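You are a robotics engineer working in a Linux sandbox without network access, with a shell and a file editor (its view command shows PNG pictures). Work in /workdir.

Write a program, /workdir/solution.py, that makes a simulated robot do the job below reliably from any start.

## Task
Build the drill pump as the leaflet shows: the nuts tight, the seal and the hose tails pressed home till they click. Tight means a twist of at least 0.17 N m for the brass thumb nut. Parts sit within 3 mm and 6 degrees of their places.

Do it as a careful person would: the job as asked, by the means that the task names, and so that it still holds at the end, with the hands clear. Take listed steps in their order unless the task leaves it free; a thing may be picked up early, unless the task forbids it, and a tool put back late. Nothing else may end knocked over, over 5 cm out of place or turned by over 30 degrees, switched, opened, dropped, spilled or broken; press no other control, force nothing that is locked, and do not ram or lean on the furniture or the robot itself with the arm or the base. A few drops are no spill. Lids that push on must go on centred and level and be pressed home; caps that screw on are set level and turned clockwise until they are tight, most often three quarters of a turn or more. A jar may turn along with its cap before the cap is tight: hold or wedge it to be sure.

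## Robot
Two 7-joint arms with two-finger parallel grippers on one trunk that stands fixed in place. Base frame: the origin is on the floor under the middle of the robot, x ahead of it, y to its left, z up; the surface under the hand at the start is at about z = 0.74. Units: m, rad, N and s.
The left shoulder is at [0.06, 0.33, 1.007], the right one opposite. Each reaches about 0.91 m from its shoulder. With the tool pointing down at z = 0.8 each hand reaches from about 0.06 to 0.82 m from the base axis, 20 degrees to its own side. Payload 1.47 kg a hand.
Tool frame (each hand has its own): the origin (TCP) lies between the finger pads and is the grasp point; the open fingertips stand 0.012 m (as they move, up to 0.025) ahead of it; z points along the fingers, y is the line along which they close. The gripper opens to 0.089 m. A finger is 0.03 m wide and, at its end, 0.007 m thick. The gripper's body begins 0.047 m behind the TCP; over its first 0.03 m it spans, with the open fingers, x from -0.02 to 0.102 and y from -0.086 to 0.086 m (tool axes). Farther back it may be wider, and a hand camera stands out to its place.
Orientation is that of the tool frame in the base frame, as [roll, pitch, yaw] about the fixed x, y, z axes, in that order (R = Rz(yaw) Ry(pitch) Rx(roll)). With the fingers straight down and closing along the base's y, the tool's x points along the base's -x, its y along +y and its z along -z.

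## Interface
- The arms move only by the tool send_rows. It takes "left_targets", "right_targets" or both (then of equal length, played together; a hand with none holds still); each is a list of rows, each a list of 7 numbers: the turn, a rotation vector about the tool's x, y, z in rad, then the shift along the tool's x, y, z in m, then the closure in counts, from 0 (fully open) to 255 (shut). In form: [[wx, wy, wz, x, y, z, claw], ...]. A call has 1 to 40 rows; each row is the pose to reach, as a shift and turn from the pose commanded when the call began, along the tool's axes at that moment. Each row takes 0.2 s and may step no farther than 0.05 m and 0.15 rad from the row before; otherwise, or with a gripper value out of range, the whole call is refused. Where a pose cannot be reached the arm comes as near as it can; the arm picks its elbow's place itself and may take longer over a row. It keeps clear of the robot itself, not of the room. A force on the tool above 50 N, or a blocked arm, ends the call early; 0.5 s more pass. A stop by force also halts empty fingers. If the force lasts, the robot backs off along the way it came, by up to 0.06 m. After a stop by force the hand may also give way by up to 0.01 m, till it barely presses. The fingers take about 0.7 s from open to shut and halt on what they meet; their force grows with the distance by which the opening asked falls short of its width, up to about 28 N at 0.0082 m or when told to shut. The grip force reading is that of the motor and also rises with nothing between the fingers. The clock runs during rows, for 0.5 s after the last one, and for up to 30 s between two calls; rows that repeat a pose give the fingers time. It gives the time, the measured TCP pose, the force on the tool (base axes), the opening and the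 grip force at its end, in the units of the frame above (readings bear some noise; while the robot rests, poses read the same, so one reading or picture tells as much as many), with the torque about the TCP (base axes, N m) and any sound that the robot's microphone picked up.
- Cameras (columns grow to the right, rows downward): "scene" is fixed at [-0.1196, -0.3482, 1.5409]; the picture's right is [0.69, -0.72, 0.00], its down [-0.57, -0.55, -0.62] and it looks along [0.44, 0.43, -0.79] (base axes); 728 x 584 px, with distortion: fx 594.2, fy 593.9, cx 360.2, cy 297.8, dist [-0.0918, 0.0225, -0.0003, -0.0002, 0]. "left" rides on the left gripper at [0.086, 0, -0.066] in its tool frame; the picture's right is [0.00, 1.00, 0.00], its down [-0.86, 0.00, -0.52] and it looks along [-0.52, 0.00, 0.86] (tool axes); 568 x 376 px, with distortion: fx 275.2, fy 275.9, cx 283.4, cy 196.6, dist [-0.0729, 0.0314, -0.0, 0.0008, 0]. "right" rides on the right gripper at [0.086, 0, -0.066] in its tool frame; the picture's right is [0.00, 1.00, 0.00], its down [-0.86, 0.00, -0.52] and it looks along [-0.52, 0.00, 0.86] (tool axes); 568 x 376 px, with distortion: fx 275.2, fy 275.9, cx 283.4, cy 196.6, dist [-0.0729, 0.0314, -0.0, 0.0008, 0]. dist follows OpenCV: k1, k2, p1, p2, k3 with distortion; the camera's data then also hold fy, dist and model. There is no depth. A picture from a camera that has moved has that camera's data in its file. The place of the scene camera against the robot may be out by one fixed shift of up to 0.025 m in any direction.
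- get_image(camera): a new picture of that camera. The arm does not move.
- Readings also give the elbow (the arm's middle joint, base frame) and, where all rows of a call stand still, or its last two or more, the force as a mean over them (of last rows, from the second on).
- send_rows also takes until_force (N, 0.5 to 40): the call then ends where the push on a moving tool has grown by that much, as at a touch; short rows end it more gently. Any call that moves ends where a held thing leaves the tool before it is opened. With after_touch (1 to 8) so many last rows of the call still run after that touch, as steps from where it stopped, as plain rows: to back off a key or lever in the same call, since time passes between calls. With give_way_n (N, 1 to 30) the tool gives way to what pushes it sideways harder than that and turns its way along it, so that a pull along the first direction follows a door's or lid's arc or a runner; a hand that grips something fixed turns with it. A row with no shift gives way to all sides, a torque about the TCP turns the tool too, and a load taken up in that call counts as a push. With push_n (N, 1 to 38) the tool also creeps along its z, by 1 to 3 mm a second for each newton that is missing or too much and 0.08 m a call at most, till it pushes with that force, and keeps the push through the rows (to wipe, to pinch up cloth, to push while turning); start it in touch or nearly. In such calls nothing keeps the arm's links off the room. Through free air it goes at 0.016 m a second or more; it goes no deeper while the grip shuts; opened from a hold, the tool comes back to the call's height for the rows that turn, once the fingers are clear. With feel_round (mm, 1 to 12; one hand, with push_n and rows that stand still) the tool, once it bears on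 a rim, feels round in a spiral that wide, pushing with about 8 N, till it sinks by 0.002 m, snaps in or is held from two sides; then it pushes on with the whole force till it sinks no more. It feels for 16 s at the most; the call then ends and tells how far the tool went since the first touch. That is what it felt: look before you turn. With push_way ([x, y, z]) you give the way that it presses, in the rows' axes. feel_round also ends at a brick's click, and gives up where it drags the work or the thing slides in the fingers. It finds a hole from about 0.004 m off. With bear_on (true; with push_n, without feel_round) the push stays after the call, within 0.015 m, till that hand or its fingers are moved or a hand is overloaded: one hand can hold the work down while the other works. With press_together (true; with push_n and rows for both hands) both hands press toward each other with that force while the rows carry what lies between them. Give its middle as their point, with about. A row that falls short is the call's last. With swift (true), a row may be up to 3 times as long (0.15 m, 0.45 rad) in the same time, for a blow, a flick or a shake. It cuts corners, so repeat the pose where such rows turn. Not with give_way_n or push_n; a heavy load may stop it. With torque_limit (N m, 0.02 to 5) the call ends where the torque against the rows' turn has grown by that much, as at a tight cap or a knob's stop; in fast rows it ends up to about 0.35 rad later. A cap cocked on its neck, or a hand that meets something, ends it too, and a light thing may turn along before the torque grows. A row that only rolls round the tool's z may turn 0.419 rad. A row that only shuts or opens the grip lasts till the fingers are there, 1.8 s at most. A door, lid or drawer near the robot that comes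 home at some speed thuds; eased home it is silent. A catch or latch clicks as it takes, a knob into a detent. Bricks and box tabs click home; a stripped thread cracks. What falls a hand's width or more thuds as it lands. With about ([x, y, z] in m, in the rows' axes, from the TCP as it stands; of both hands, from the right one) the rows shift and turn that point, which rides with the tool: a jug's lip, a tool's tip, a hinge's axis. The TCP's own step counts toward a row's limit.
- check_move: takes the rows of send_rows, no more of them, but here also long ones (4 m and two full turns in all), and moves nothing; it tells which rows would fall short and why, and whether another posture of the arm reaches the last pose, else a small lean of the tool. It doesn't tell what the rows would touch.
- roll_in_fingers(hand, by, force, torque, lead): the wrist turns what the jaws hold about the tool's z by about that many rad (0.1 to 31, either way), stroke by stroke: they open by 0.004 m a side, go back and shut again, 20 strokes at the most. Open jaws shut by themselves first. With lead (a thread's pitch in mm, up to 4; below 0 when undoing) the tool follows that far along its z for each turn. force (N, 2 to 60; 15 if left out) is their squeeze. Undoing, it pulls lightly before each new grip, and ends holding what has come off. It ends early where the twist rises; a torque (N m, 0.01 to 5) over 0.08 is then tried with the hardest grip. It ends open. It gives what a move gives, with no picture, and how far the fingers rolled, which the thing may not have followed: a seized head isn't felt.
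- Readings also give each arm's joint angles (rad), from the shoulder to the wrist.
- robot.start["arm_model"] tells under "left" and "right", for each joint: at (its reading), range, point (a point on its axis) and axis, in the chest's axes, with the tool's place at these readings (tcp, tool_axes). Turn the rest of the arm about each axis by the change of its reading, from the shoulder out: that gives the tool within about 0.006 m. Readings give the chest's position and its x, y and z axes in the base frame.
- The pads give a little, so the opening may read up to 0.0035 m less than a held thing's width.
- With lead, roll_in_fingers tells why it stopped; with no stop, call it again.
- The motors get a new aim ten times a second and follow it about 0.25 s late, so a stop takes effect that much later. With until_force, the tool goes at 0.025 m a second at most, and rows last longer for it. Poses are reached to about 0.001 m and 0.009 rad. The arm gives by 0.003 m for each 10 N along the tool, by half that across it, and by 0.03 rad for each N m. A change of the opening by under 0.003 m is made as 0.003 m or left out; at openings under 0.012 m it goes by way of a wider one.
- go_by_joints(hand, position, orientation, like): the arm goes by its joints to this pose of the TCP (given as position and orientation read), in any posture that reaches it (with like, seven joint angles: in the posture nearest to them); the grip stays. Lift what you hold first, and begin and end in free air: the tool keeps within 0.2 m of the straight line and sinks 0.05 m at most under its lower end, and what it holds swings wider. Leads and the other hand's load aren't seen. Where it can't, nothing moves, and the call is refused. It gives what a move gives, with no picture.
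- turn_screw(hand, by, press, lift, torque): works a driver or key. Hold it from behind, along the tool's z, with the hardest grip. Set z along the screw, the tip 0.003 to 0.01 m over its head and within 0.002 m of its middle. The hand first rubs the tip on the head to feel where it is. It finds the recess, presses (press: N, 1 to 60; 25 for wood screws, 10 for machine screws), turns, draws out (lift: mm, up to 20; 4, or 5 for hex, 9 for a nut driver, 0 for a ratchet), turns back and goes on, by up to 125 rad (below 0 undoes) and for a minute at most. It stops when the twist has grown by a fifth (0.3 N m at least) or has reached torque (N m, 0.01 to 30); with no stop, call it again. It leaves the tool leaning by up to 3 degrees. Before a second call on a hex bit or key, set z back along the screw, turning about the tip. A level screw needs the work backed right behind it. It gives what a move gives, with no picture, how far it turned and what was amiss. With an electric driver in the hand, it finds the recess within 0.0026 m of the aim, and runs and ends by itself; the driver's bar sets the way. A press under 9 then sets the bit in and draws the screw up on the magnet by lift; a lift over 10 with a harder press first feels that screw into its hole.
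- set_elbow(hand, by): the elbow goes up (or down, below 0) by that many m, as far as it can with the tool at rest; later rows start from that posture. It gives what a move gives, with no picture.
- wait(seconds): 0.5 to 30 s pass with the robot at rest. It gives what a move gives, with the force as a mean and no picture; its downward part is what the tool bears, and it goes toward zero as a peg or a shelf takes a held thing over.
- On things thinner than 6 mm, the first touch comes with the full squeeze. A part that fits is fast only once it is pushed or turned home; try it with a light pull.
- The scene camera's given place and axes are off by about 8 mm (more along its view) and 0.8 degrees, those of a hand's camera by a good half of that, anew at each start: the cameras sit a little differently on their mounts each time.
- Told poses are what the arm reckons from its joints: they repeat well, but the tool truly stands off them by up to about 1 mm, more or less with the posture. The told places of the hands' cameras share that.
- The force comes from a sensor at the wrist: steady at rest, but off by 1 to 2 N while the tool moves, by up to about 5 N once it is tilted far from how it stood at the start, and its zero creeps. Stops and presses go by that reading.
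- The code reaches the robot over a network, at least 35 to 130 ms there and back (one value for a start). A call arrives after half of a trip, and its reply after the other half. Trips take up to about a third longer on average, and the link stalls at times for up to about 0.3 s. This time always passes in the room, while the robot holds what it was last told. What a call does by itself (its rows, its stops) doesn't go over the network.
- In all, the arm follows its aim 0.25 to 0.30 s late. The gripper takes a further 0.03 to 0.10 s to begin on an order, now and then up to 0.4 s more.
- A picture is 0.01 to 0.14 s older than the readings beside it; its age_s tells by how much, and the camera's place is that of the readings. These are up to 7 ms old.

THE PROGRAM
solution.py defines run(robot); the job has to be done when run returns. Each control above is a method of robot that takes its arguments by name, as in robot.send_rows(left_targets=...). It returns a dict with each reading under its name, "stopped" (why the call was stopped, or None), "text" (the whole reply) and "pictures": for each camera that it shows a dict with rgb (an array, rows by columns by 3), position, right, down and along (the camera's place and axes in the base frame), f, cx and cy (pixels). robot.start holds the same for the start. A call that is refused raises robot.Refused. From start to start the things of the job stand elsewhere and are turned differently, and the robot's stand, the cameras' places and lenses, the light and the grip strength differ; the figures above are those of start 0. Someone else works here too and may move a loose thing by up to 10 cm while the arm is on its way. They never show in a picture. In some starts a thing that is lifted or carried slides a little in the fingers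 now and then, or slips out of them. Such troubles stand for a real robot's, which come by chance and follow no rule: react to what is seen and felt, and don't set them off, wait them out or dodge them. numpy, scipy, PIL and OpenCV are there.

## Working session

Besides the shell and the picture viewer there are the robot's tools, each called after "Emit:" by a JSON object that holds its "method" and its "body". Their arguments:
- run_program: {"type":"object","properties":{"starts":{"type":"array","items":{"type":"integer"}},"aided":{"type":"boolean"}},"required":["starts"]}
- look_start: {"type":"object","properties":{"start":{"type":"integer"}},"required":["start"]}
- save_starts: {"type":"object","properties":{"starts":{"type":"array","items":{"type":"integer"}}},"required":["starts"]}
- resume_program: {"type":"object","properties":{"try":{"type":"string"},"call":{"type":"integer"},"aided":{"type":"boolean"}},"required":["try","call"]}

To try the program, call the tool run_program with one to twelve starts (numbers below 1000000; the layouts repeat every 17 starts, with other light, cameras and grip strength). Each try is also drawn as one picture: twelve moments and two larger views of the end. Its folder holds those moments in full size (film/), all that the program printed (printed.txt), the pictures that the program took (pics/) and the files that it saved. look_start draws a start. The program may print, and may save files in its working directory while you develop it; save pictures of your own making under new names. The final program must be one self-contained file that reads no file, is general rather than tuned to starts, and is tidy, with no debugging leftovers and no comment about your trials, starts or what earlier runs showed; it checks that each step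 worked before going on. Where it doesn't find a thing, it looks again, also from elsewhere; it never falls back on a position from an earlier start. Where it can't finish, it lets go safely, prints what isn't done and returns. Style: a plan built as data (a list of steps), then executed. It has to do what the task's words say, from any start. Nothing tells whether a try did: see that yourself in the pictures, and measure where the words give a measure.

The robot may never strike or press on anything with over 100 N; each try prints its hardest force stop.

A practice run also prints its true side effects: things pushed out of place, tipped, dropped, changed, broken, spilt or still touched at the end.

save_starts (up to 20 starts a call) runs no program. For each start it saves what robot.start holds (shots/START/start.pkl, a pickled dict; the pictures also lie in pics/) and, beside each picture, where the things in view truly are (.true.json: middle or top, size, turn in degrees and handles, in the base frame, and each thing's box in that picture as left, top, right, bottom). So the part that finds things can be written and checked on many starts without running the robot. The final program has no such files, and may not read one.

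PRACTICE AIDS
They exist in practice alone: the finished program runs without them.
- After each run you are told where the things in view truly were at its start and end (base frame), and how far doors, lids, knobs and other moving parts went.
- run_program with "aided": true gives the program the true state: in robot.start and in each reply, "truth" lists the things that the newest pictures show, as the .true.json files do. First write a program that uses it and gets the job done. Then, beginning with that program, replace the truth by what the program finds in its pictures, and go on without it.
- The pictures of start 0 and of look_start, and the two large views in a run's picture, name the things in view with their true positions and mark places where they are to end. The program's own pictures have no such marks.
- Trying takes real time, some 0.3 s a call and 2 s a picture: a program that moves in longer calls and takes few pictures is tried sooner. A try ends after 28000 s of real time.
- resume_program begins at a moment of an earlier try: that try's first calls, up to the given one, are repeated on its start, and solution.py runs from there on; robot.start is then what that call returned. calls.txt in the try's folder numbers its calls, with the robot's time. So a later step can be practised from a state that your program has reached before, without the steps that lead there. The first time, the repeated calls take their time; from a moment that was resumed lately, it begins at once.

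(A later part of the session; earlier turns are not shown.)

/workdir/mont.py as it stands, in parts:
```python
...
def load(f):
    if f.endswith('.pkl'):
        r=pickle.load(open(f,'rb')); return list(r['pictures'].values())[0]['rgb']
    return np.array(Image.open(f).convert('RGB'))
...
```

View /workdir/v/a.png

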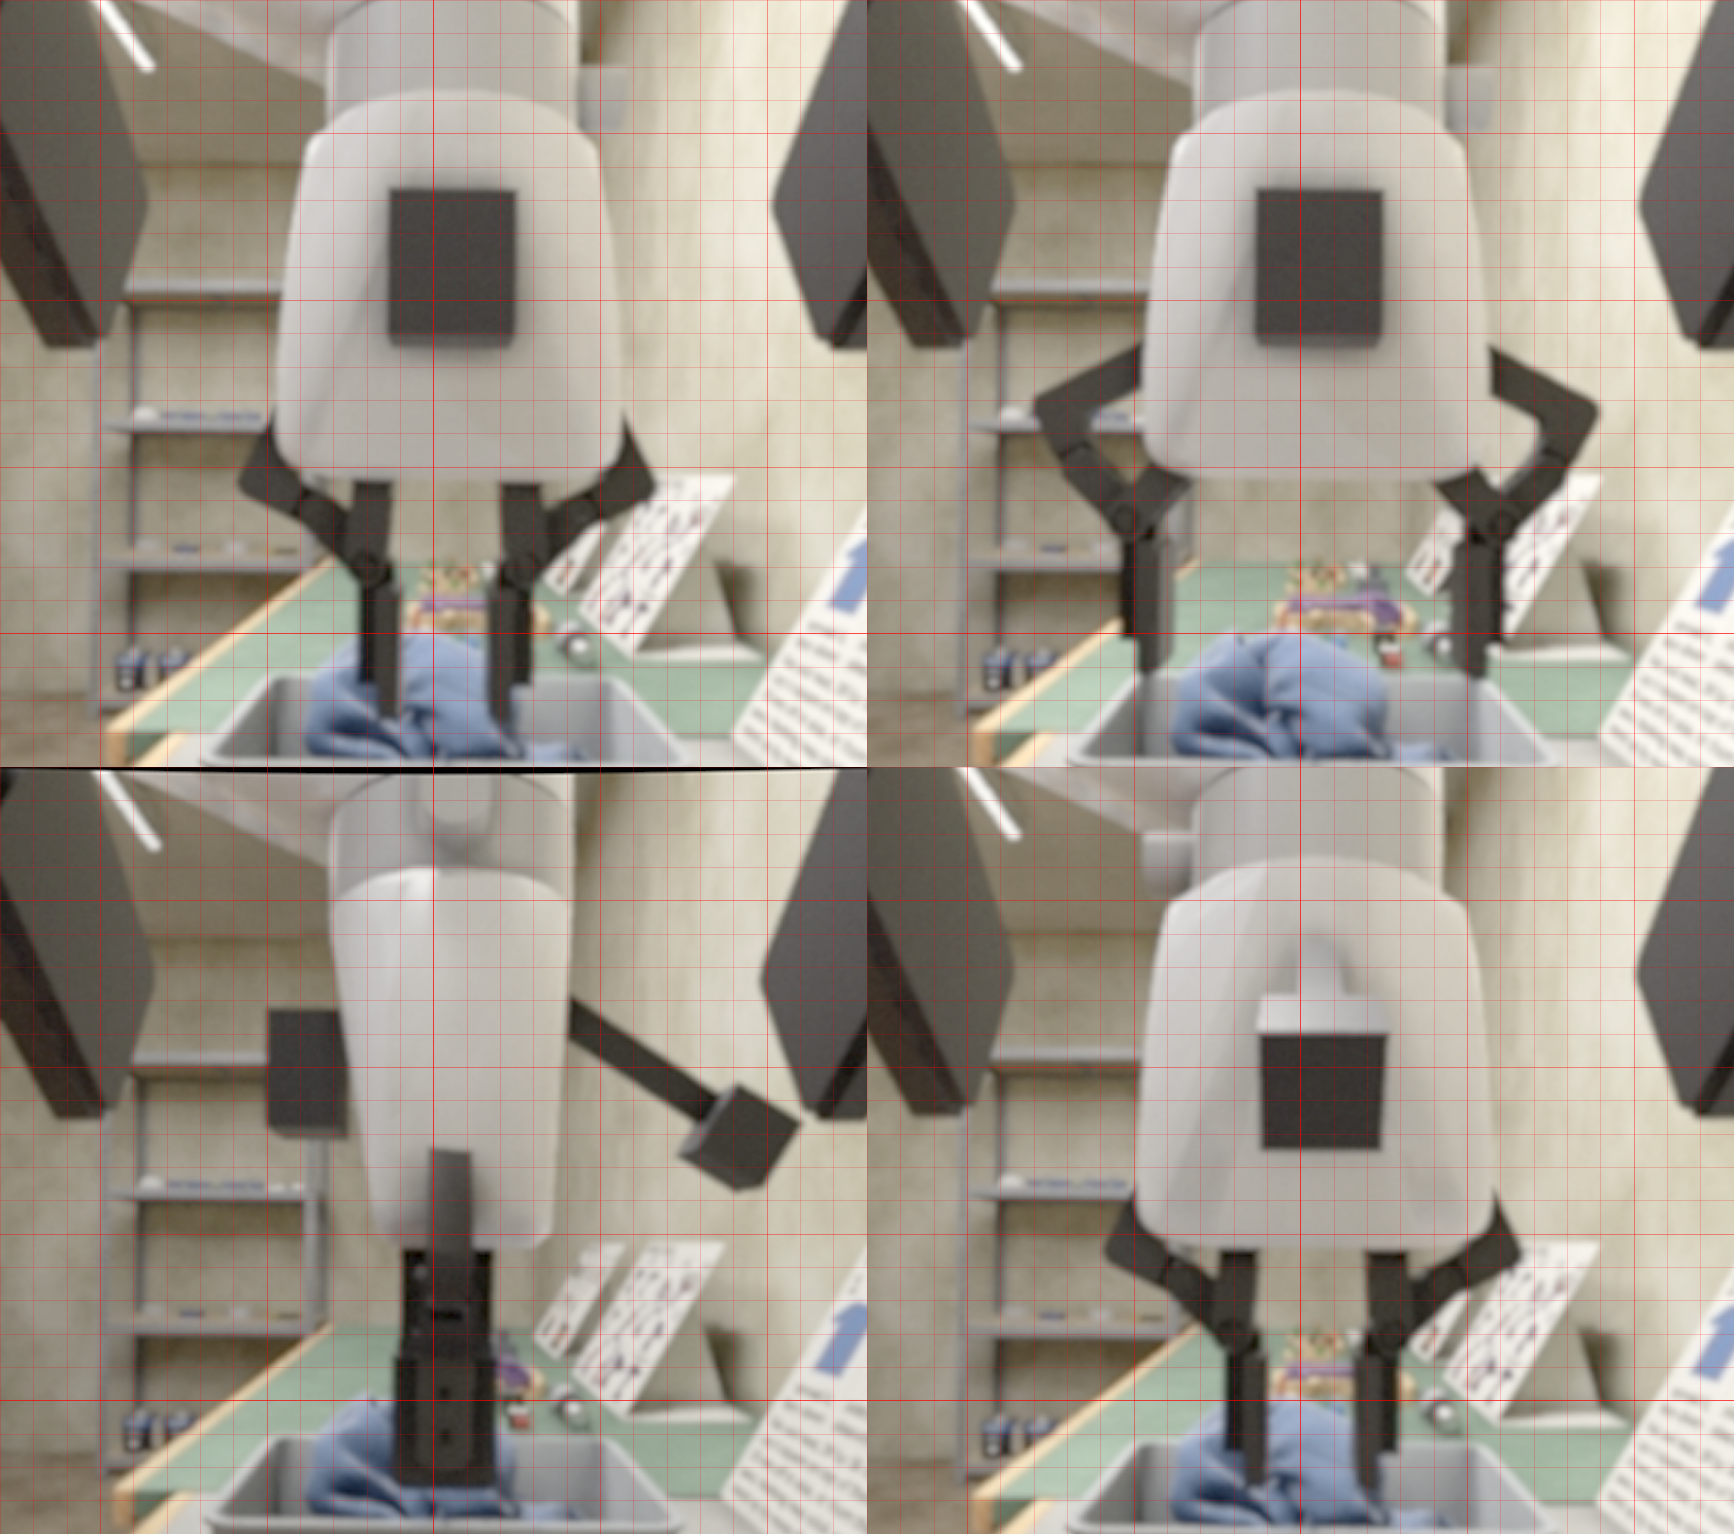

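```bash
cd /workdir
cat > t.py <<'E'
import pickle,numpy as np
from scipy.spatial.transform import Rotation as Rot
from PIL import Image
W=[]
for s in range(17):
    st=pickle.load(open(f'shots/{s}/start.pkl','rb'))
    for h in ('left','right'):
        p=st['pictures'][h]; Rt=Rot.from_euler('xyz',st[h+'_orientation']).as_matrix()
        if h=='left' or s<3: print(s,h,p['rgb'].shape,p['f'],p['cx'],p['cy'],p['dist'],np.round(Rt.T@(p['position']-st[h+'_position']),4),np.round(Rt.T@p['along'],3),np.round(Rt.T@p['right'],3),st[h+'_gripper_width'])
    W.append(st['pictures']['right' if s%2 else 'left']['rgb'][:260])
W.append(W[0]*0)
Image.fromarray(np.vstack([np.hstack(W[i:i+3]) for i in range(0,18,3)])).save('v/a.png')
E
python3 t.py
```

```text
0 left (376, 568, 3) 275.2 283.4 196.6 [-0.0729  0.0314 -0.      0.0008  0.    ] [ 0.0861 -0.0004 -0.0665] [-0.516 -0.001  0.856] [-0.002  1.    -0.   ] 0.0888
0 right (376, 568, 3) 275.2 283.4 196.6 [-0.0729  0.0314 -0.      0.0008  0.    ] [ 0.0865 -0.0002 -0.066 ] [-0.517 -0.001  0.856] [-0.002  1.     0.001] 0.0888
1 left (376, 568, 3) 275.2 283.4 196.6 [-0.0729  0.0314 -0.      0.0008  0.    ] [ 0.0866 -0.0002 -0.0667] [-0.517  0.001  0.856] [ 0.001  1.    -0.001] 0.0887
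1 right (376, 568, 3) 275.2 283.4 196.6 [-0.0729  0.0314 -0.      0.0008  0.    ] [ 0.0868  0.0002 -0.0658] [-0.518  0.001  0.856] [ 0.001  1.    -0.001] 0.0887
2 left (376, 568, 3) 275.2 283.4 196.6 [-0.0729  0.0314 -0.      0.0008  0.    ] [ 0.0863 -0.0005 -0.0666] [-0.518 -0.001  0.856] [-0.001  1.     0.   ] 0.0888
2 right (376, 568, 3) 275.2 283.4 196.6 [-0.0729  0.0314 -0.      0.0008  0.    ] [ 0.0864 -0.0002 -0.0661] [-0.517 -0.001  0.856] [0.    1.    0.001] 0.0888
3 left (376, 568, 3) 275.2 283.4 196.6 [-0.0729  0.0314 -0.      0.0008  0.    ] [ 0.0863  0.0002 -0.0666] [-0.517  0.001  0.856] [-0.     1.    -0.002] 0.0888
4 left (376, 568, 3) 275.2 283.4 196.6 [-0.0729  0.0314 -0.      0.0008  0.    ] [ 0.0867 -0.0002 -0.0666] [-0.519 -0.001  0.855] [-0.001  1.     0.001] 0.0888
5 left (376, 568, 3) 275.2 283.4 196.6 [-0.0729  0.0314 -0.      0.0008  0.    ] [ 0.0868  0.0001 -0.0662] [-0.518 -0.002  0.855] [-0.002  1.     0.001] 0.0887
6 left (376, 568, 3) 275.2 283.4 196.6 [-0.0729  0.0314 -0.      0.0008  0.    ] [ 0.0868  0.0002 -0.0664] [-0.517  0.001  0.856] [ 0.     1.    -0.001] 0.0888
7 left (376, 568, 3) 275.2 283.4 196.6 [-0.0729  0.0314 -0.      0.0008  0.    ] [ 0.0864 -0.0001 -0.0666] [-0.518  0.     0.856] [-0.001  1.    -0.001] 0.0889
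8 left (376, 568, 3) 275.2 283.4 196.6 [-0.0729  0.0314 -0.      0.0008  0.    ] [ 0.0865  0.0003 -0.0666] [-0.518  0.     0.856] [0.001 1.    0.   ] 0.0888
9 left (376, 568, 3) 275.2 283.4 196.6 [-0.0729  0.0314 -0.      0.0008  0.    ] [ 0.0862  0.0002 -0.0665] [-0.517  0.001  0.856] [-0.     1.    -0.001] 0.0888
10 left (376, 568, 3) 275.2 283.4 196.6 [-0.0729  0.0314 -0.      0.0008  0.    ] [ 0.0874 -0.0003 -0.0657] [-0.518 -0.001  0.855] [-0.001  1.     0.   ] 0.0889
11 left (376, 568, 3) 275.2 283.4 196.6 [-0.0729  0.0314 -0.      0.0008  0.    ] [ 0.0864  0.0004 -0.0668] [-0.516  0.     0.857] [0.001 1.    0.001] 0.0888
12 left (376, 568, 3) 275.2 283.4 196.6 [-0.0729  0.0314 -0.      0.0008  0.    ] [ 0.0861 -0.0002 -0.0663] [-0.517 -0.     0.856] [0.001 1.    0.001] 0.0888
13 left (376, 568, 3) 275.2 283.4 196.6 [-0.0729  0.0314 -0.      0.0008  0.    ] [ 0.0863 -0.0001 -0.0663] [-0.519 -0.001  0.855] [-0.001  1.     0.   ] 0.0888
14 left (376, 568, 3) 275.2 283.4 196.6 [-0.0729  0.0314 -0.      0.0008  0.    ] [ 0.0866 -0.0001 -0.0667] [-0.517 -0.001  0.856] [-0.001  1.     0.   ] 0.0888
15 left (376, 568, 3) 275.2 283.4 196.6 [-0.0729  0.0314 -0.      0.0008  0.    ] [ 0.0859 -0.     -0.0664] [-0.516 -0.001  0.856] [-0.001  1.     0.001] 0.0889
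16 left (376, 568, 3) 275.2 283.4 196.6 [-0.0729  0.0314 -0.      0.0008  0.    ] [ 0.0867  0.0002 -0.0663] [-0.517 -0.     0.856] [0.001 1.    0.001] 0.0887
```

View /workdir/v/a.png

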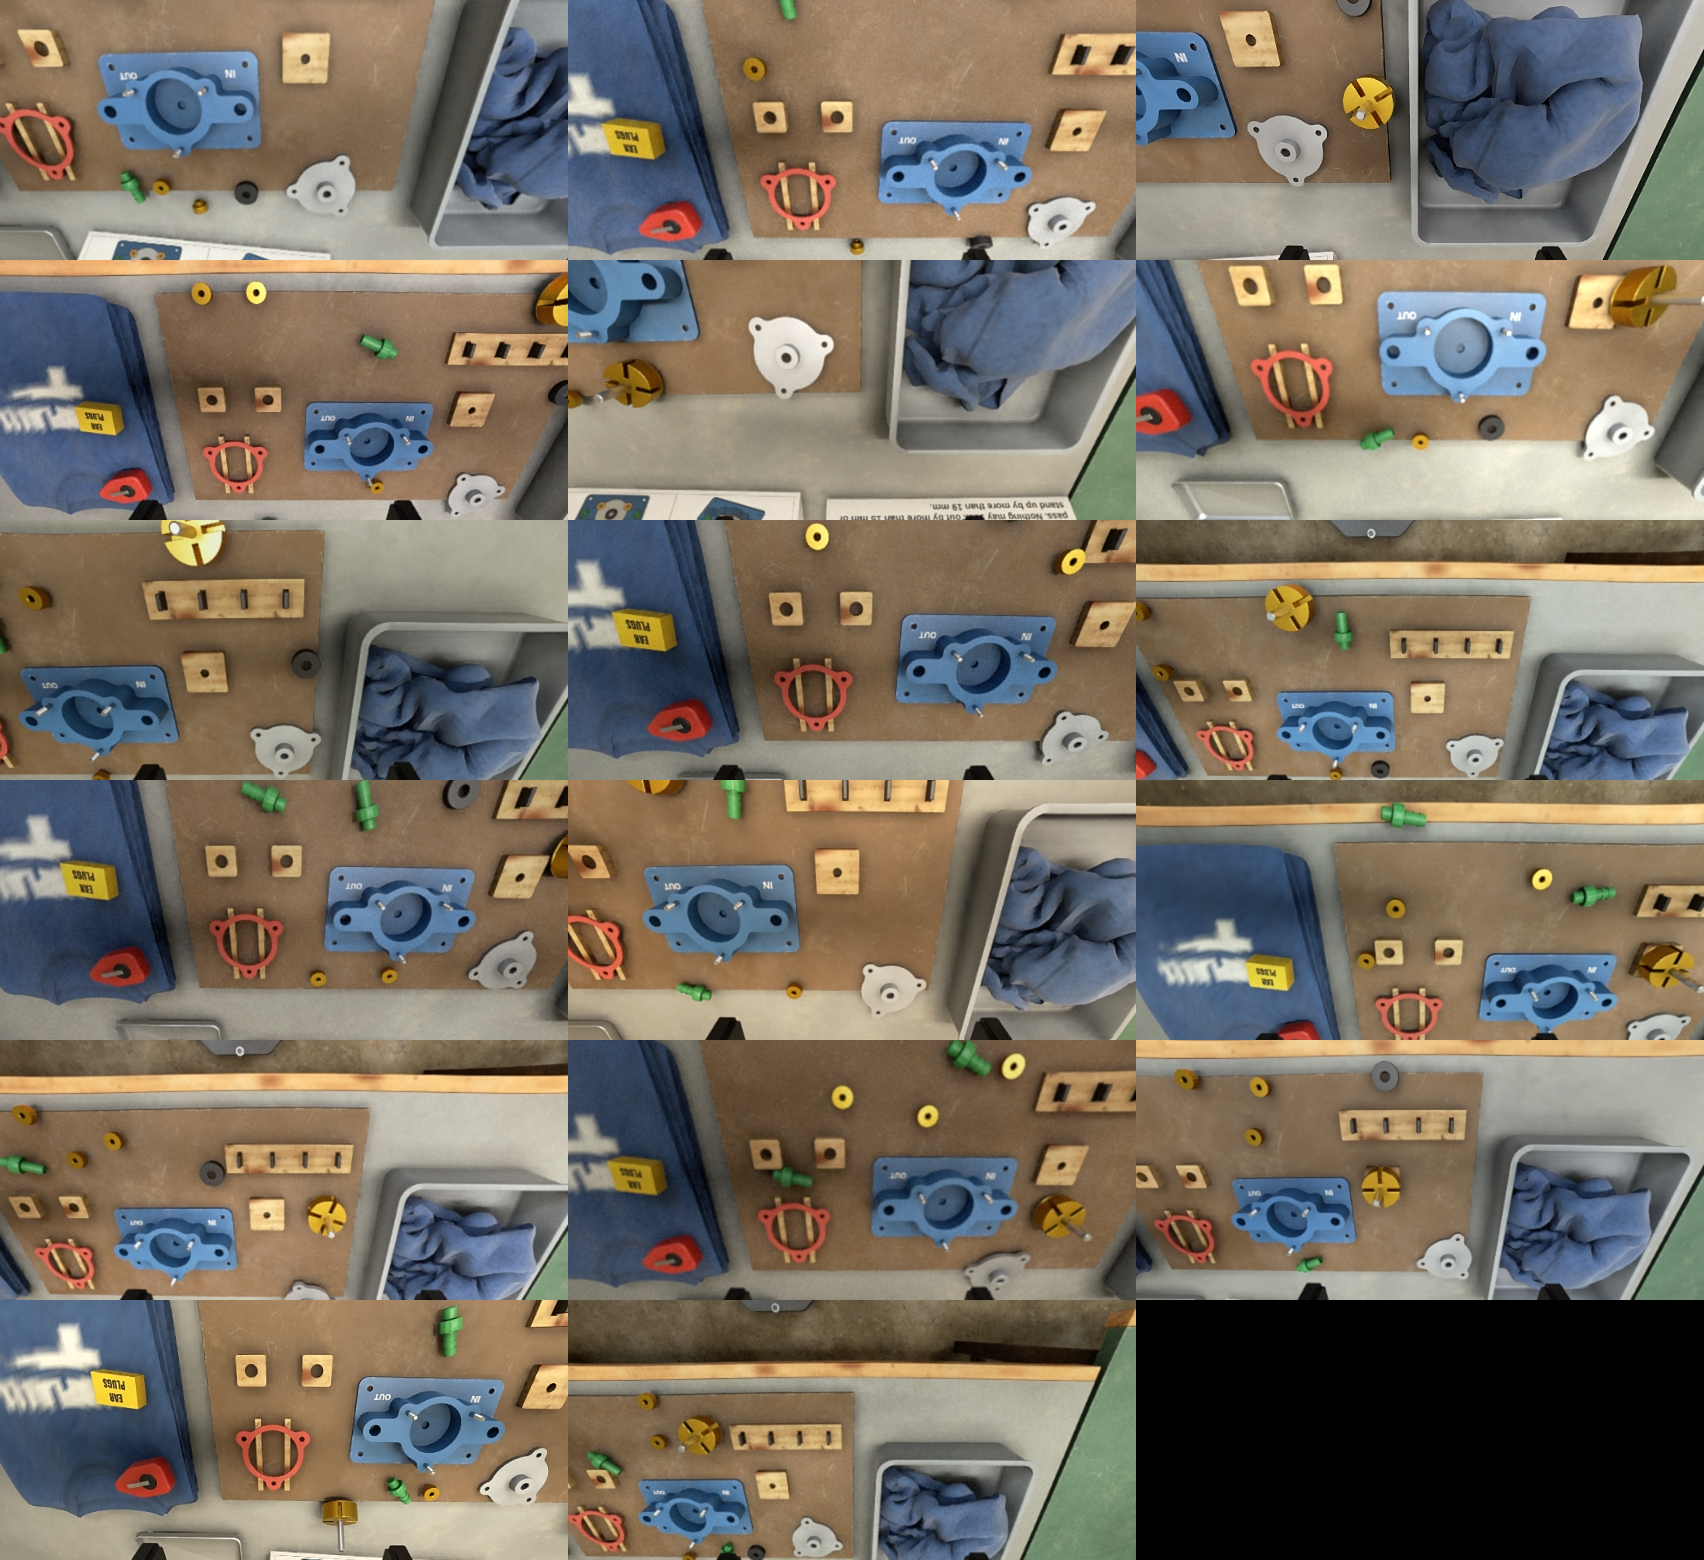

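```bash
cd /workdir && ls -la && cat base0.py && cat kin0.py
```

```text
total 92
drwxr-xr-x  7 agent agent 4096 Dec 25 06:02 .
drwxr-xr-x 22 root  root  4096 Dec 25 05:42 ..
-rw-r--r--  1 agent agent 2330 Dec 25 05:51 base0.py
-rw-r--r--  1 agent agent  293 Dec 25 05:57 cal0.pkl
-rw-r--r--  1 agent agent  932 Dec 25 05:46 dump.py
-rw-r--r--  1 agent agent 1862 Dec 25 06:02 kin0.py
-rw-r--r--  1 agent agent 1770 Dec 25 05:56 m_body.py
-rw-r--r--  1 agent agent 2869 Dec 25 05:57 m_parts.py
-rw-r--r--  1 agent agent  980 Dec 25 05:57 m_rect.py
-rw-r--r--  1 agent agent 3130 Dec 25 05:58 m_small.py
-rw-r--r--  1 agent agent 5365 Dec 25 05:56 meas.py
-rw-r--r--  1 agent agent  905 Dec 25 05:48 mont.py
drwxr-xr-x  2 agent agent 4096 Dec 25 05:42 pics
drwxr-xr-x  5 agent agent 4096 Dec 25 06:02 runs
drwxr-xr-x 19 agent agent 4096 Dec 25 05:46 shots
-rw-r--r--  1 agent agent 6294 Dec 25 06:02 solution.py
drwxr-xr-x  3 agent agent 4096 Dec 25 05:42 start0
-rw-r--r--  1 agent agent  691 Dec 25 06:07 t.py
-rw-r--r--  1 agent agent  368 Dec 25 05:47 unp.py
drwxr-xr-x  2 agent agent 4096 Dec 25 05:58 v
import numpy as np, pickle, time
from scipy.spatial.transform import Rotation as Rot
def Rz(a): return Rot.from_rotvec([0,0,a]).as_matrix()
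def Ry(a): return Rot.from_rotvec([0,a,0]).as_matrix()
def Rx(a): return Rot.from_rotvec([a,0,0]).as_matrix()
DOWN=np.diag([-1.,1,-1])
D=np.radians
def ori(yaw,lean=0): return Rz(D(yaw))@Ry(D(-lean))@DOWN
class Bot:
    def __init__(s,robot):
        s.r=robot; s.last=robot.start; s.claw={'left':0,'right':0}; s.n=0
        s.cmd={h:s.pose(h) for h in ('left','right')}
    def pose(s,h):
        return np.array(s.last[h+'_position']),Rot.from_euler('xyz',s.last[h+'_orientation']).as_matrix()
    def rows(s,h,p,R,claw,step=0.04,turn=0.13):
        p0,R0=s.cmd[h]
        d=R0.T@(np.array(p)-p0); w=Rot.from_matrix(R0.T@R).as_rotvec()
        n=int(max(1,np.ceil(np.linalg.norm(d)/step),np.ceil(np.linalg.norm(w)/turn)))
        return [[*map(float,w*k/n),*map(float,d*k/n),claw] for k in range(1,n+1)]
    def rep(s,h,tag):
        q,Q=s.pose(h); p,R=s.cmd[h]
        print(h[0],tag,np.round(p,4),'err',np.round((q-p)*1000,1),np.round(1000*Rot.from_matrix(Q@R.T).as_rotvec()),'F',s.last[h+'_force'],'T',s.last[h+'_torque'],'w',s.last[h+'_gripper_width'],s.last['stopped'],'t',s.last['time_s'],np.round(s.last[h+'_joint angles'],2), [l for l in s.last['text'].split('\n') if not l.startswith(('left','right','chest','time'))])
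    def go(s,h,p,R=None,claw=None,step=0.04,hold=0,**kw):
        if R is None: R=s.cmd[h][1]
        if claw is not None: s.claw[h]=claw
        rows=s.rows(h,p,R,s.claw[h],step)
        rows+=[rows[-1]]*hold
        s.last=s.r.send_rows(**{h+'_targets':rows[:40]},**kw)
        s.cmd[h]=(np.array(p,float),R)
        s.rep(h,'go')
        if s.last['stopped'] or np.linalg.norm(s.pose(h)[0]-p)>0.004: s.cmd[h]=s.pose(h)
        return s.last
    def wait(s,h,t=0.5):
        s.last=s.r.wait(seconds=t); s.rep(h,'wait')
    def snap(s,c,name):
        r=s.r.get_image(camera=c); r['state']={k:v for k,v in s.last.items() if k!='pictures'}
        pickle.dump(r,open(f'{name}.pkl','wb'))
        return r
    def view(s,h,target,dist,R,name,ang=0):
        a=np.arctan2(.52,.86)+D(ang)
        along=R@np.array([-np.sin(a),0,np.cos(a)])
        s.go(h,np.array(target)-dist*along-R@np.array([0.086,0,-0.066]),R)
        s.wait(h)
        return s.snap(h,name)
def spin(axis, angles):
    k = np.array([[0, -axis[2], axis[1]], [axis[2], 0, -axis[0]], [-axis[1], axis[0], 0]])
    return np.eye(3) + np.sin(angles)[:, None, None] * k + (1 - np.cos(angles))[:, None, None] * (k @ k)
class Kin:
    def __init__(s, start, hand):
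        m = start['arm_model'][hand]; o = np.array(start['chest position'])
        s.at = np.array(m['at']); s.lim = np.array(m['range']); s.pt = np.array(m['point']) + o
        s.ax = np.array(m['axis']); s.ax /= np.linalg.norm(s.ax, axis=1)[:, None]
        s.tcp = np.array(m['tcp']) + o; s.R = Rot.from_matrix(np.array(m['tool_axes']).T).as_matrix()
    def fk(s, q):
        n = len(q); R = np.tile(np.eye(3), (n, 1, 1)); t = np.zeros((n, 3)); P = []; A = []
        for j in range(7):
            p = R @ s.pt[j] + t; P.append(p); A.append(R @ s.ax[j])
            R = R @ spin(s.ax[j], q[:, j] - s.at[j]); t = p - R @ s.pt[j]
        return R @ s.tcp + t, R @ s.R, np.stack(P, 1), np.stack(A, 1)
    def ik(s, p, R, q, it=60):
        q = q.copy(); lo, hi = s.lim[:, 0] + .12, s.lim[:, 1] - .12
        for i in range(it):
            x, X, P, A = s.fk(q)
            e = np.c_[p - x, 0.3 * Rot.from_matrix(R @ X.transpose(0, 2, 1)).as_rotvec()]
            J = np.concatenate([np.cross(A, x[:, None] - P), 0.3 * A], 2).transpose(0, 2, 1)
            J[:, :, 2] = 0
            d = (J.transpose(0, 2, 1) @ np.linalg.solve(J @ J.transpose(0, 2, 1) + 1e-4 * np.eye(6), e[..., None]))[..., 0]
            q = np.clip(q + d * np.minimum(1, .4 / (abs(d).max(1, keepdims=True) + 1e-9)), lo, hi)
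        return q, np.linalg.norm(e, axis=1)
    def best(s, p, R, j3=0.):
        seeds = np.array([[j1, .1, j3, 2.1, 0, 1, j7] for j1 in (0., 1.) for j7 in (-2, 0, 2)])
        q, e = s.ik(np.array(p), R, seeds); c = e * 1000 + abs(q[:, 4]) + abs(q[:, 0]); i = c.argmin()
        return q[i], e[i]
```

```bash
cd /workdir && cat meas.py && cat m_body.py && cat dump.py && cat mont.py && ls runs/* | head -120
```

```text
import pickle,numpy as np,cv2,sys
from scipy.optimize import least_squares
from scipy.spatial.transform import Rotation as Rot
from PIL import Image
def rv(w): return Rot.from_rotvec(w).as_matrix()
class View:
    def __init__(s,f):
        r=pickle.load(open(f,'rb')); s.name=f.split('/')[-1][:-4]
        s.hand,p=list(r['pictures'].items())[0]; s.p=p; s.st=r['state']; s.truth=r.get('truth')
        s.R0=np.array([p['right'],p['down'],p['along']]); u,_,v=np.linalg.svd(s.R0); s.R0=u@v; s.c0=np.array(p['position'])
        s.img=cv2.GaussianBlur(p['rgb'].astype(np.float32),(0,0),0.6); s.cal(np.zeros(6))
        g=p['rgb'].max(2); m=np.zeros(g.shape,np.uint8)
        cv2.fillPoly(m,[np.array([[135,258],[165,258],[190,305],[150,376],[65,376]]),np.array([[398,258],[430,258],[505,376],[415,376],[378,305]])],1); s.hide=m>0
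    def cal(s,d):
        s.R=rv(d[:3])@s.R0; s.c=s.c0+s.R0.T@d[3:]
    def proj(s,X):
        p=s.p; c=(X-s.c)@s.R.T
        x,y=c[...,0]/c[...,2],c[...,1]/c[...,2]; k1,k2,p1,p2,k3=p['dist']; r=x*x+y*y; g=1+k1*r+k2*r*r
        return np.stack([p['f']*(x*g+2*p1*x*y+p2*(r+2*x*x))+p['cx'],p['fy']*(y*g+p1*(r+2*y*y)+2*p2*x*y)+p['cy']],-1)
    def edges(s,uv,n,rng):
        t=np.arange(-rng-1,rng+1.01,0.5); P=(uv[:,None]+t[None,:,None]*n[:,None]).astype(np.float32)
        v=cv2.remap(s.img,P[...,0],P[...,1],cv2.INTER_CUBIC); g=np.linalg.norm(v[:,2:]-v[:,:-2],axis=2); t=t[1:-1]
        pk=np.zeros_like(g); pk[:,1:-1]=g[:,1:-1]*((g[:,1:-1]>=g[:,2:])&(g[:,1:-1]>=g[:,:-2]))
        i=np.clip(np.argmax(np.sqrt(pk)*np.exp(-.5*(t/rng)**2),1),1,len(t)-2); a=np.arange(len(g))
        l,c,r=g[a,i-1],g[a,i],g[a,i+1]; off=t[i]+0.5*np.clip(0.5*(l-r)/np.minimum(l-2*c+r,-1e-6),-1,1)
        return off,pk[a,i]
def ring(x,y,z,r,a0=0,a1=360,n=36):
    a=np.radians(a0+(a1-a0)*(np.arange(n)+.5)/n); return np.c_[x+r*np.cos(a),y+r*np.sin(a),z+0*a],np.c_[-np.sin(a),np.cos(a),0*a]
def line(p,q,n=16):
    p,q=np.array(p,float),np.array(q,float); t=((np.arange(n)+.5)/n)[:,None]; return p+t*(q-p),np.tile((q-p)/np.linalg.norm(q-p),(n,1))
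def flanks(x,y,z0,z1,r0,r1,eye,n=8):
    a=np.arctan2(eye[1]-y,eye[0]-x); d=np.hypot(eye[0]-x,eye[1]-y); k=(r1-r0)/(z1-z0); c=np.clip((r0+k*(eye[2]-z0))/d,-1,1); b=np.arccos(c)
    return [line([x+r0*np.cos(a+s*b),y+r0*np.sin(a+s*b),z0],[x+r1*np.cos(a+s*b),y+r1*np.sin(a+s*b),z1],n) for s in(1,-1)]
def cyl(P,x,y,z0,z1,r,m=0.4): return (np.hypot(P[...,0]-x,P[...,1]-y)<r-m)&(P[...,2]>z0+m)&(P[...,2]<z1-m)
def box(P,x0,x1,y0,y1,z0,z1,m=0.4): return (P[...,0]>x0+m)&(P[...,0]<x1-m)&(P[...,1]>y0+m)&(P[...,1]<y1-m)&(P[...,2]>z0+m)&(P[...,2]<z1-m)
class NS(dict):
    __getattr__=dict.__getitem__
def measure(model,par,free,views,cal,freecal=(),ranges=(6,4,3,2,1.5,1.5),out='v/a.png',zoom=2,half=130,thr=6,cols=3):
    par=NS(par); cal={h:np.array(c,float) for h,c in cal.items()}
    def unpack(x):
        p=NS(par); p.update(zip(free,x)); c=dict(cal)
        for i,h in enumerate(freecal): c[h]=x[len(free)+6*i:len(free)+6*i+6]/1000
        return p,c
    def pts(p,v):
        R=rv(np.radians([0,0,p.yaw]))@rv(np.radians([0,p.get('tilt',0),0])); o=np.array([p.X,p.Y,p.Z]); eye=R.T@(v.c*1000-o)
        E,ins=model(p,eye); P=np.vstack([e[0] for e in E]); T=np.vstack([e[1] for e in E]); return (P@R.T+o)/1000,T@R.T,P,eye,ins
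    x=np.r_[[par[k] for k in free],np.concatenate([cal[h]*1000 for h in freecal]) if freecal else []]; x0=x.copy()
    for rng in ranges:
        p,c=unpack(x); obs=[]
        for v in views:
            v.cal(c[v.hand]); W,T,P,eye,ins=pts(p,v); uv=v.proj(W); t=v.proj(W+T*1e-4)-uv; t/=np.linalg.norm(t,axis=1)[:,None]+1e-12; n=np.c_[-t[:,1],t[:,0]]
            d=eye-P; d/=np.linalg.norm(d,axis=1)[:,None]; ok=~ins(P[:,None]+d[:,None]*np.arange(.5,70,.7)[None,:,None]).any(1)
            ok&=(uv[:,0]>6)&(uv[:,0]<561)&(uv[:,1]>6)&(uv[:,1]<369)
            ij=np.clip(uv,0,[567,375]).astype(int); ok&=~v.hide[ij[:,1],ij[:,0]]
            off,st=v.edges(uv,n,rng); w=ok*np.clip(st/thr-0.5,0,1); obs.append((uv+off[:,None]*n,n,w,ok))
        def res(x):
            p,c=unpack(x); r=[]
            for v,(q,n,w,ok) in zip(views,obs):
                v.cal(c[v.hand]); r.append((((v.proj(pts(p,v)[0])-q)*n).sum(1)*w)[w>0])
            return np.concatenate(r+[(x-x0)*0.02])
        s=least_squares(res,x,loss='cauchy',f_scale=max(0.3,rng/6),max_nfev=8,diff_step=None,x_scale=1.0); x=s.x
    p,c=unpack(x); sd=np.sqrt(np.diag(np.linalg.pinv(s.jac.T@s.jac)))*0.4
    print(' '.join(f'{k}={p[k]:.2f}({e:.2f})' for k,e in zip(free,sd))); print({h:np.round(c[h]*1000,2).tolist() for h in freecal})
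    ims=[];txt=''
    for v,(q,n,w,ok) in zip(views,obs):
        v.cal(c[v.hand]); uv=v.proj(pts(p,v)[0]); r=((uv-q)*n).sum(1)[w>0]
        sh=np.linalg.lstsq(n[w>0][abs(r)<1],r[abs(r)<1],rcond=None)[0]
        txt+=f'{v.name}:{np.median(abs(r)):.2f}/{np.round(sh,2)} '
        m=uv[ok].mean(0); M=np.array([[zoom,0,zoom*(half-m[0])],[0,zoom,zoom*(half-m[1])]]); im=cv2.warpAffine(v.p['rgb'],M,(int(2*half*zoom),)*2,flags=cv2.INTER_CUBIC)
        for a in uv[ok]@M[:,:2].T+M[:,2]: cv2.circle(im,(int(a[0]*16),int(a[1]*16)),16,(255,0,255),-1,cv2.LINE_AA,4)
        ims.append(im)
    print(txt)
    ims=ims[:2*cols]
    while len(ims)%cols and len(ims)>cols: ims.append(ims[0]*0)
    Image.fromarray(np.vstack([np.hstack(ims[i:i+cols]) for i in range(0,len(ims),cols)])).save(out)
    return p,c
from meas import *
def body(p,eye):
    E=[line([p.x0,-83,p.t],[p.x0,83,p.t],30),line([p.x1,-83,p.t],[p.x1,83,p.t],30)]
    st=[(p.s0,0),(p.s1x,p.s1y),(p.s1x,-p.s1y)]
    for s in(1,-1):
        E+=[line([p.x0+12,s*p.w,p.t],[p.x1-12,s*p.w,p.t],20),ring(p.hx0,s*p.hy,p.t,p.hr,n=12),ring(p.hx1,s*p.hy,p.t,p.hr,n=12),ring(p.px,s*p.py,p.h,p.pr,n=24),ring(p.px,s*p.py,p.h,p.ar,0 if s>0 else 180,180 if s>0 else 360,16)]
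        E+=[line([p.px+k*p.ar,s*52,p.h],[p.px+k*p.ar,s*p.py,p.h],8) for k in(1,-1)]
        E+=[ring(p.ox,0,p.h,p.R,s*22,s*62,12)]
    E+=[ring(p.cx,0,p.h,p.cr,n=60),ring(p.cx,0,p.f,p.cr,n=40),ring(p.bx,0,p.f,p.br,n=16),ring(p.ox,0,p.h,p.R,150,210,12)]
    for (x,y),a in zip(st,(0,120,240)):
        E+=[ring(x,y,p.sz,p.tr,n=12),ring(x,y,p.h,p.er,a-55,a+55,10)]+flanks(x,y,p.h+8,p.sz-2,p.sr,p.sr,eye,6)
    def ins(P):
        m=box(P,p.x0,p.x1,-p.w,p.w,0,p.t)|cyl(P,p.ox,0,0,p.h,p.R)|box(P,-p.ar,p.ar,-p.py,p.py,0,p.h)|cyl(P,0,p.py,0,p.h,p.ar)|cyl(P,0,-p.py,0,p.h,p.ar)
        for x,y in st: m|=cyl(P,x,y,0,p.h,p.er)|cyl(P,x,y,0,p.sz,p.sr)
        return m&~cyl(P,p.cx,0,p.f,99,p.cr,-.4)
    return E,ins
V=[View(f'runs/003_start0/{n}.pkl') for n in ['body0','body3','body7','body4','rbody2','rbody1','body1','body2','body5','body6','body8','body9','rbody0']]
par=dict(X=420,Y=20,Z=752,yaw=0,x0=-56,x1=60,w=95,t=5,hx0=-44,hx1=46,hy=80,hr=3.5,px=0,py=77.5,pr=7.3,ar=15,h=38,ox=0,R=43,cx=-3,cr=32.5,f=12,bx=0,br=5.3,s0=46,s1x=-23,s1y=40,sz=64,tr=2.5,sr=3.2,er=11)
cal={'left':np.zeros(6),'right':np.zeros(6)}
p,c=measure(body,par,['X','Y','Z','yaw','h','x0','x1'],V,cal,['left','right'],ranges=(12,9,6,4))
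p,c=measure(body,p,[k for k in par if k not in('bx','sz')],V,c,['left','right'],ranges=(5,4,3,2,1.5),half=150)
pickle.dump(c,open('cal0.pkl','wb'))
import pickle,json,numpy as np
from PIL import Image
for s in range(17):
    th={}
    for c in ('scene','left','right'):
        for t in json.load(open(f'shots/{s}/pics/000_{c}.true.json'))['things']:
            th[(t['name'],tuple(t.get('centre',[0])))]=t
    st=pickle.load(open(f'shots/{s}/start.pkl','rb'))
    print('==',s,st['left_position'],st['right_position'],st['pictures']['scene']['position'], st['chest position'])
    for k,t in sorted(th.items()):
        print('  ',t['name'].ljust(18),*[v for a,v in t.items() if a not in ('name','box')]) if 1 else 0
ims=[pickle.load(open(f'shots/{s}/start.pkl','rb'))['pictures']['scene']['rgb'] for s in range(17)]
print([i.shape for i in ims])
for k in range(3):
    g=ims[6*k:6*k+6]
    W=np.zeros((584*2,728*3,3),np.uint8)
    for i,m in enumerate(g):
        W[(i//3)*584:(i//3)*584+m.shape[0],(i%3)*728:(i%3)*728+m.shape[1]]=m
    Image.fromarray(W).save(f'v/sc{k}.png')
import sys,pickle,numpy as np,cv2
from PIL import Image
def load(f):
    if f.endswith('.pkl'):
        r=pickle.load(open(f,'rb')); return list(r['pictures'].values())[0]['rgb']
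    return np.array(Image.open(f).convert('RGB'))
if __name__=='__main__':
    out,cols,sc,flip=sys.argv[1],int(sys.argv[2]),float(sys.argv[3]),int(sys.argv[4])
    ims=[load(f) for f in sys.argv[5:]]
    ims=[cv2.resize(i[::-1,::-1] if flip else i,None,fx=sc,fy=sc,interpolation=cv2.INTER_CUBIC if sc>1 else cv2.INTER_AREA) for i in ims]
    h=max(i.shape[0] for i in ims);w=max(i.shape[1] for i in ims)
    W=np.zeros((h*((len(ims)+cols-1)//cols),w*cols,3),np.uint8)
    for k,m in enumerate(ims):
        m=np.ascontiguousarray(m); cv2.putText(m,sys.argv[5+k].split('/')[-1][:-4],(3,12),0,0.45,(255,255,0),1)
        W[(k//cols)*h:(k//cols)*h+m.shape[0],(k%cols)*w:(k%cols)*w+m.shape[1]]=m
    Image.fromarray(W).save(out)
runs/002_start0:
body0.pkl
calls.txt
cover.pkl
film
film.png
gasket.pkl
leaf0.pkl
leaf1.pkl
leaf2.pkl
leaf3.pkl
nut3.pkl
nuts.pkl
nuts2.pkl
pics
printed.txt
rotor0.pkl
solution.py
tail.pkl
vanes.pkl

runs/003_start0:
body0.pkl
body1.pkl
body2.pkl
body3.pkl
body4.pkl
body5.pkl
body6.pkl
body7.pkl
body8.pkl
body9.pkl
calls.txt
cover0.pkl
cover1.pkl
cover2.pkl
film
film.png
gasket0.pkl
gasket1.pkl
hold0.pkl
hold1.pkl
nut0.pkl
nut1.pkl
pics
printed.txt
rbody0.pkl
rbody1.pkl
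rbody2.pkl
rotor0.pkl
rotor1.pkl
rotor2.pkl
seal0.pkl
solution.py
tail0.pkl
vanes0.pkl
vanes1.pkl

runs/004_start0:
calls.txt
film
film.png
g0.pkl
g1.pkl
g1l.pkl
g2.pkl
g3.pkl
g4.pkl
pics
printed.txt
solution.py
```

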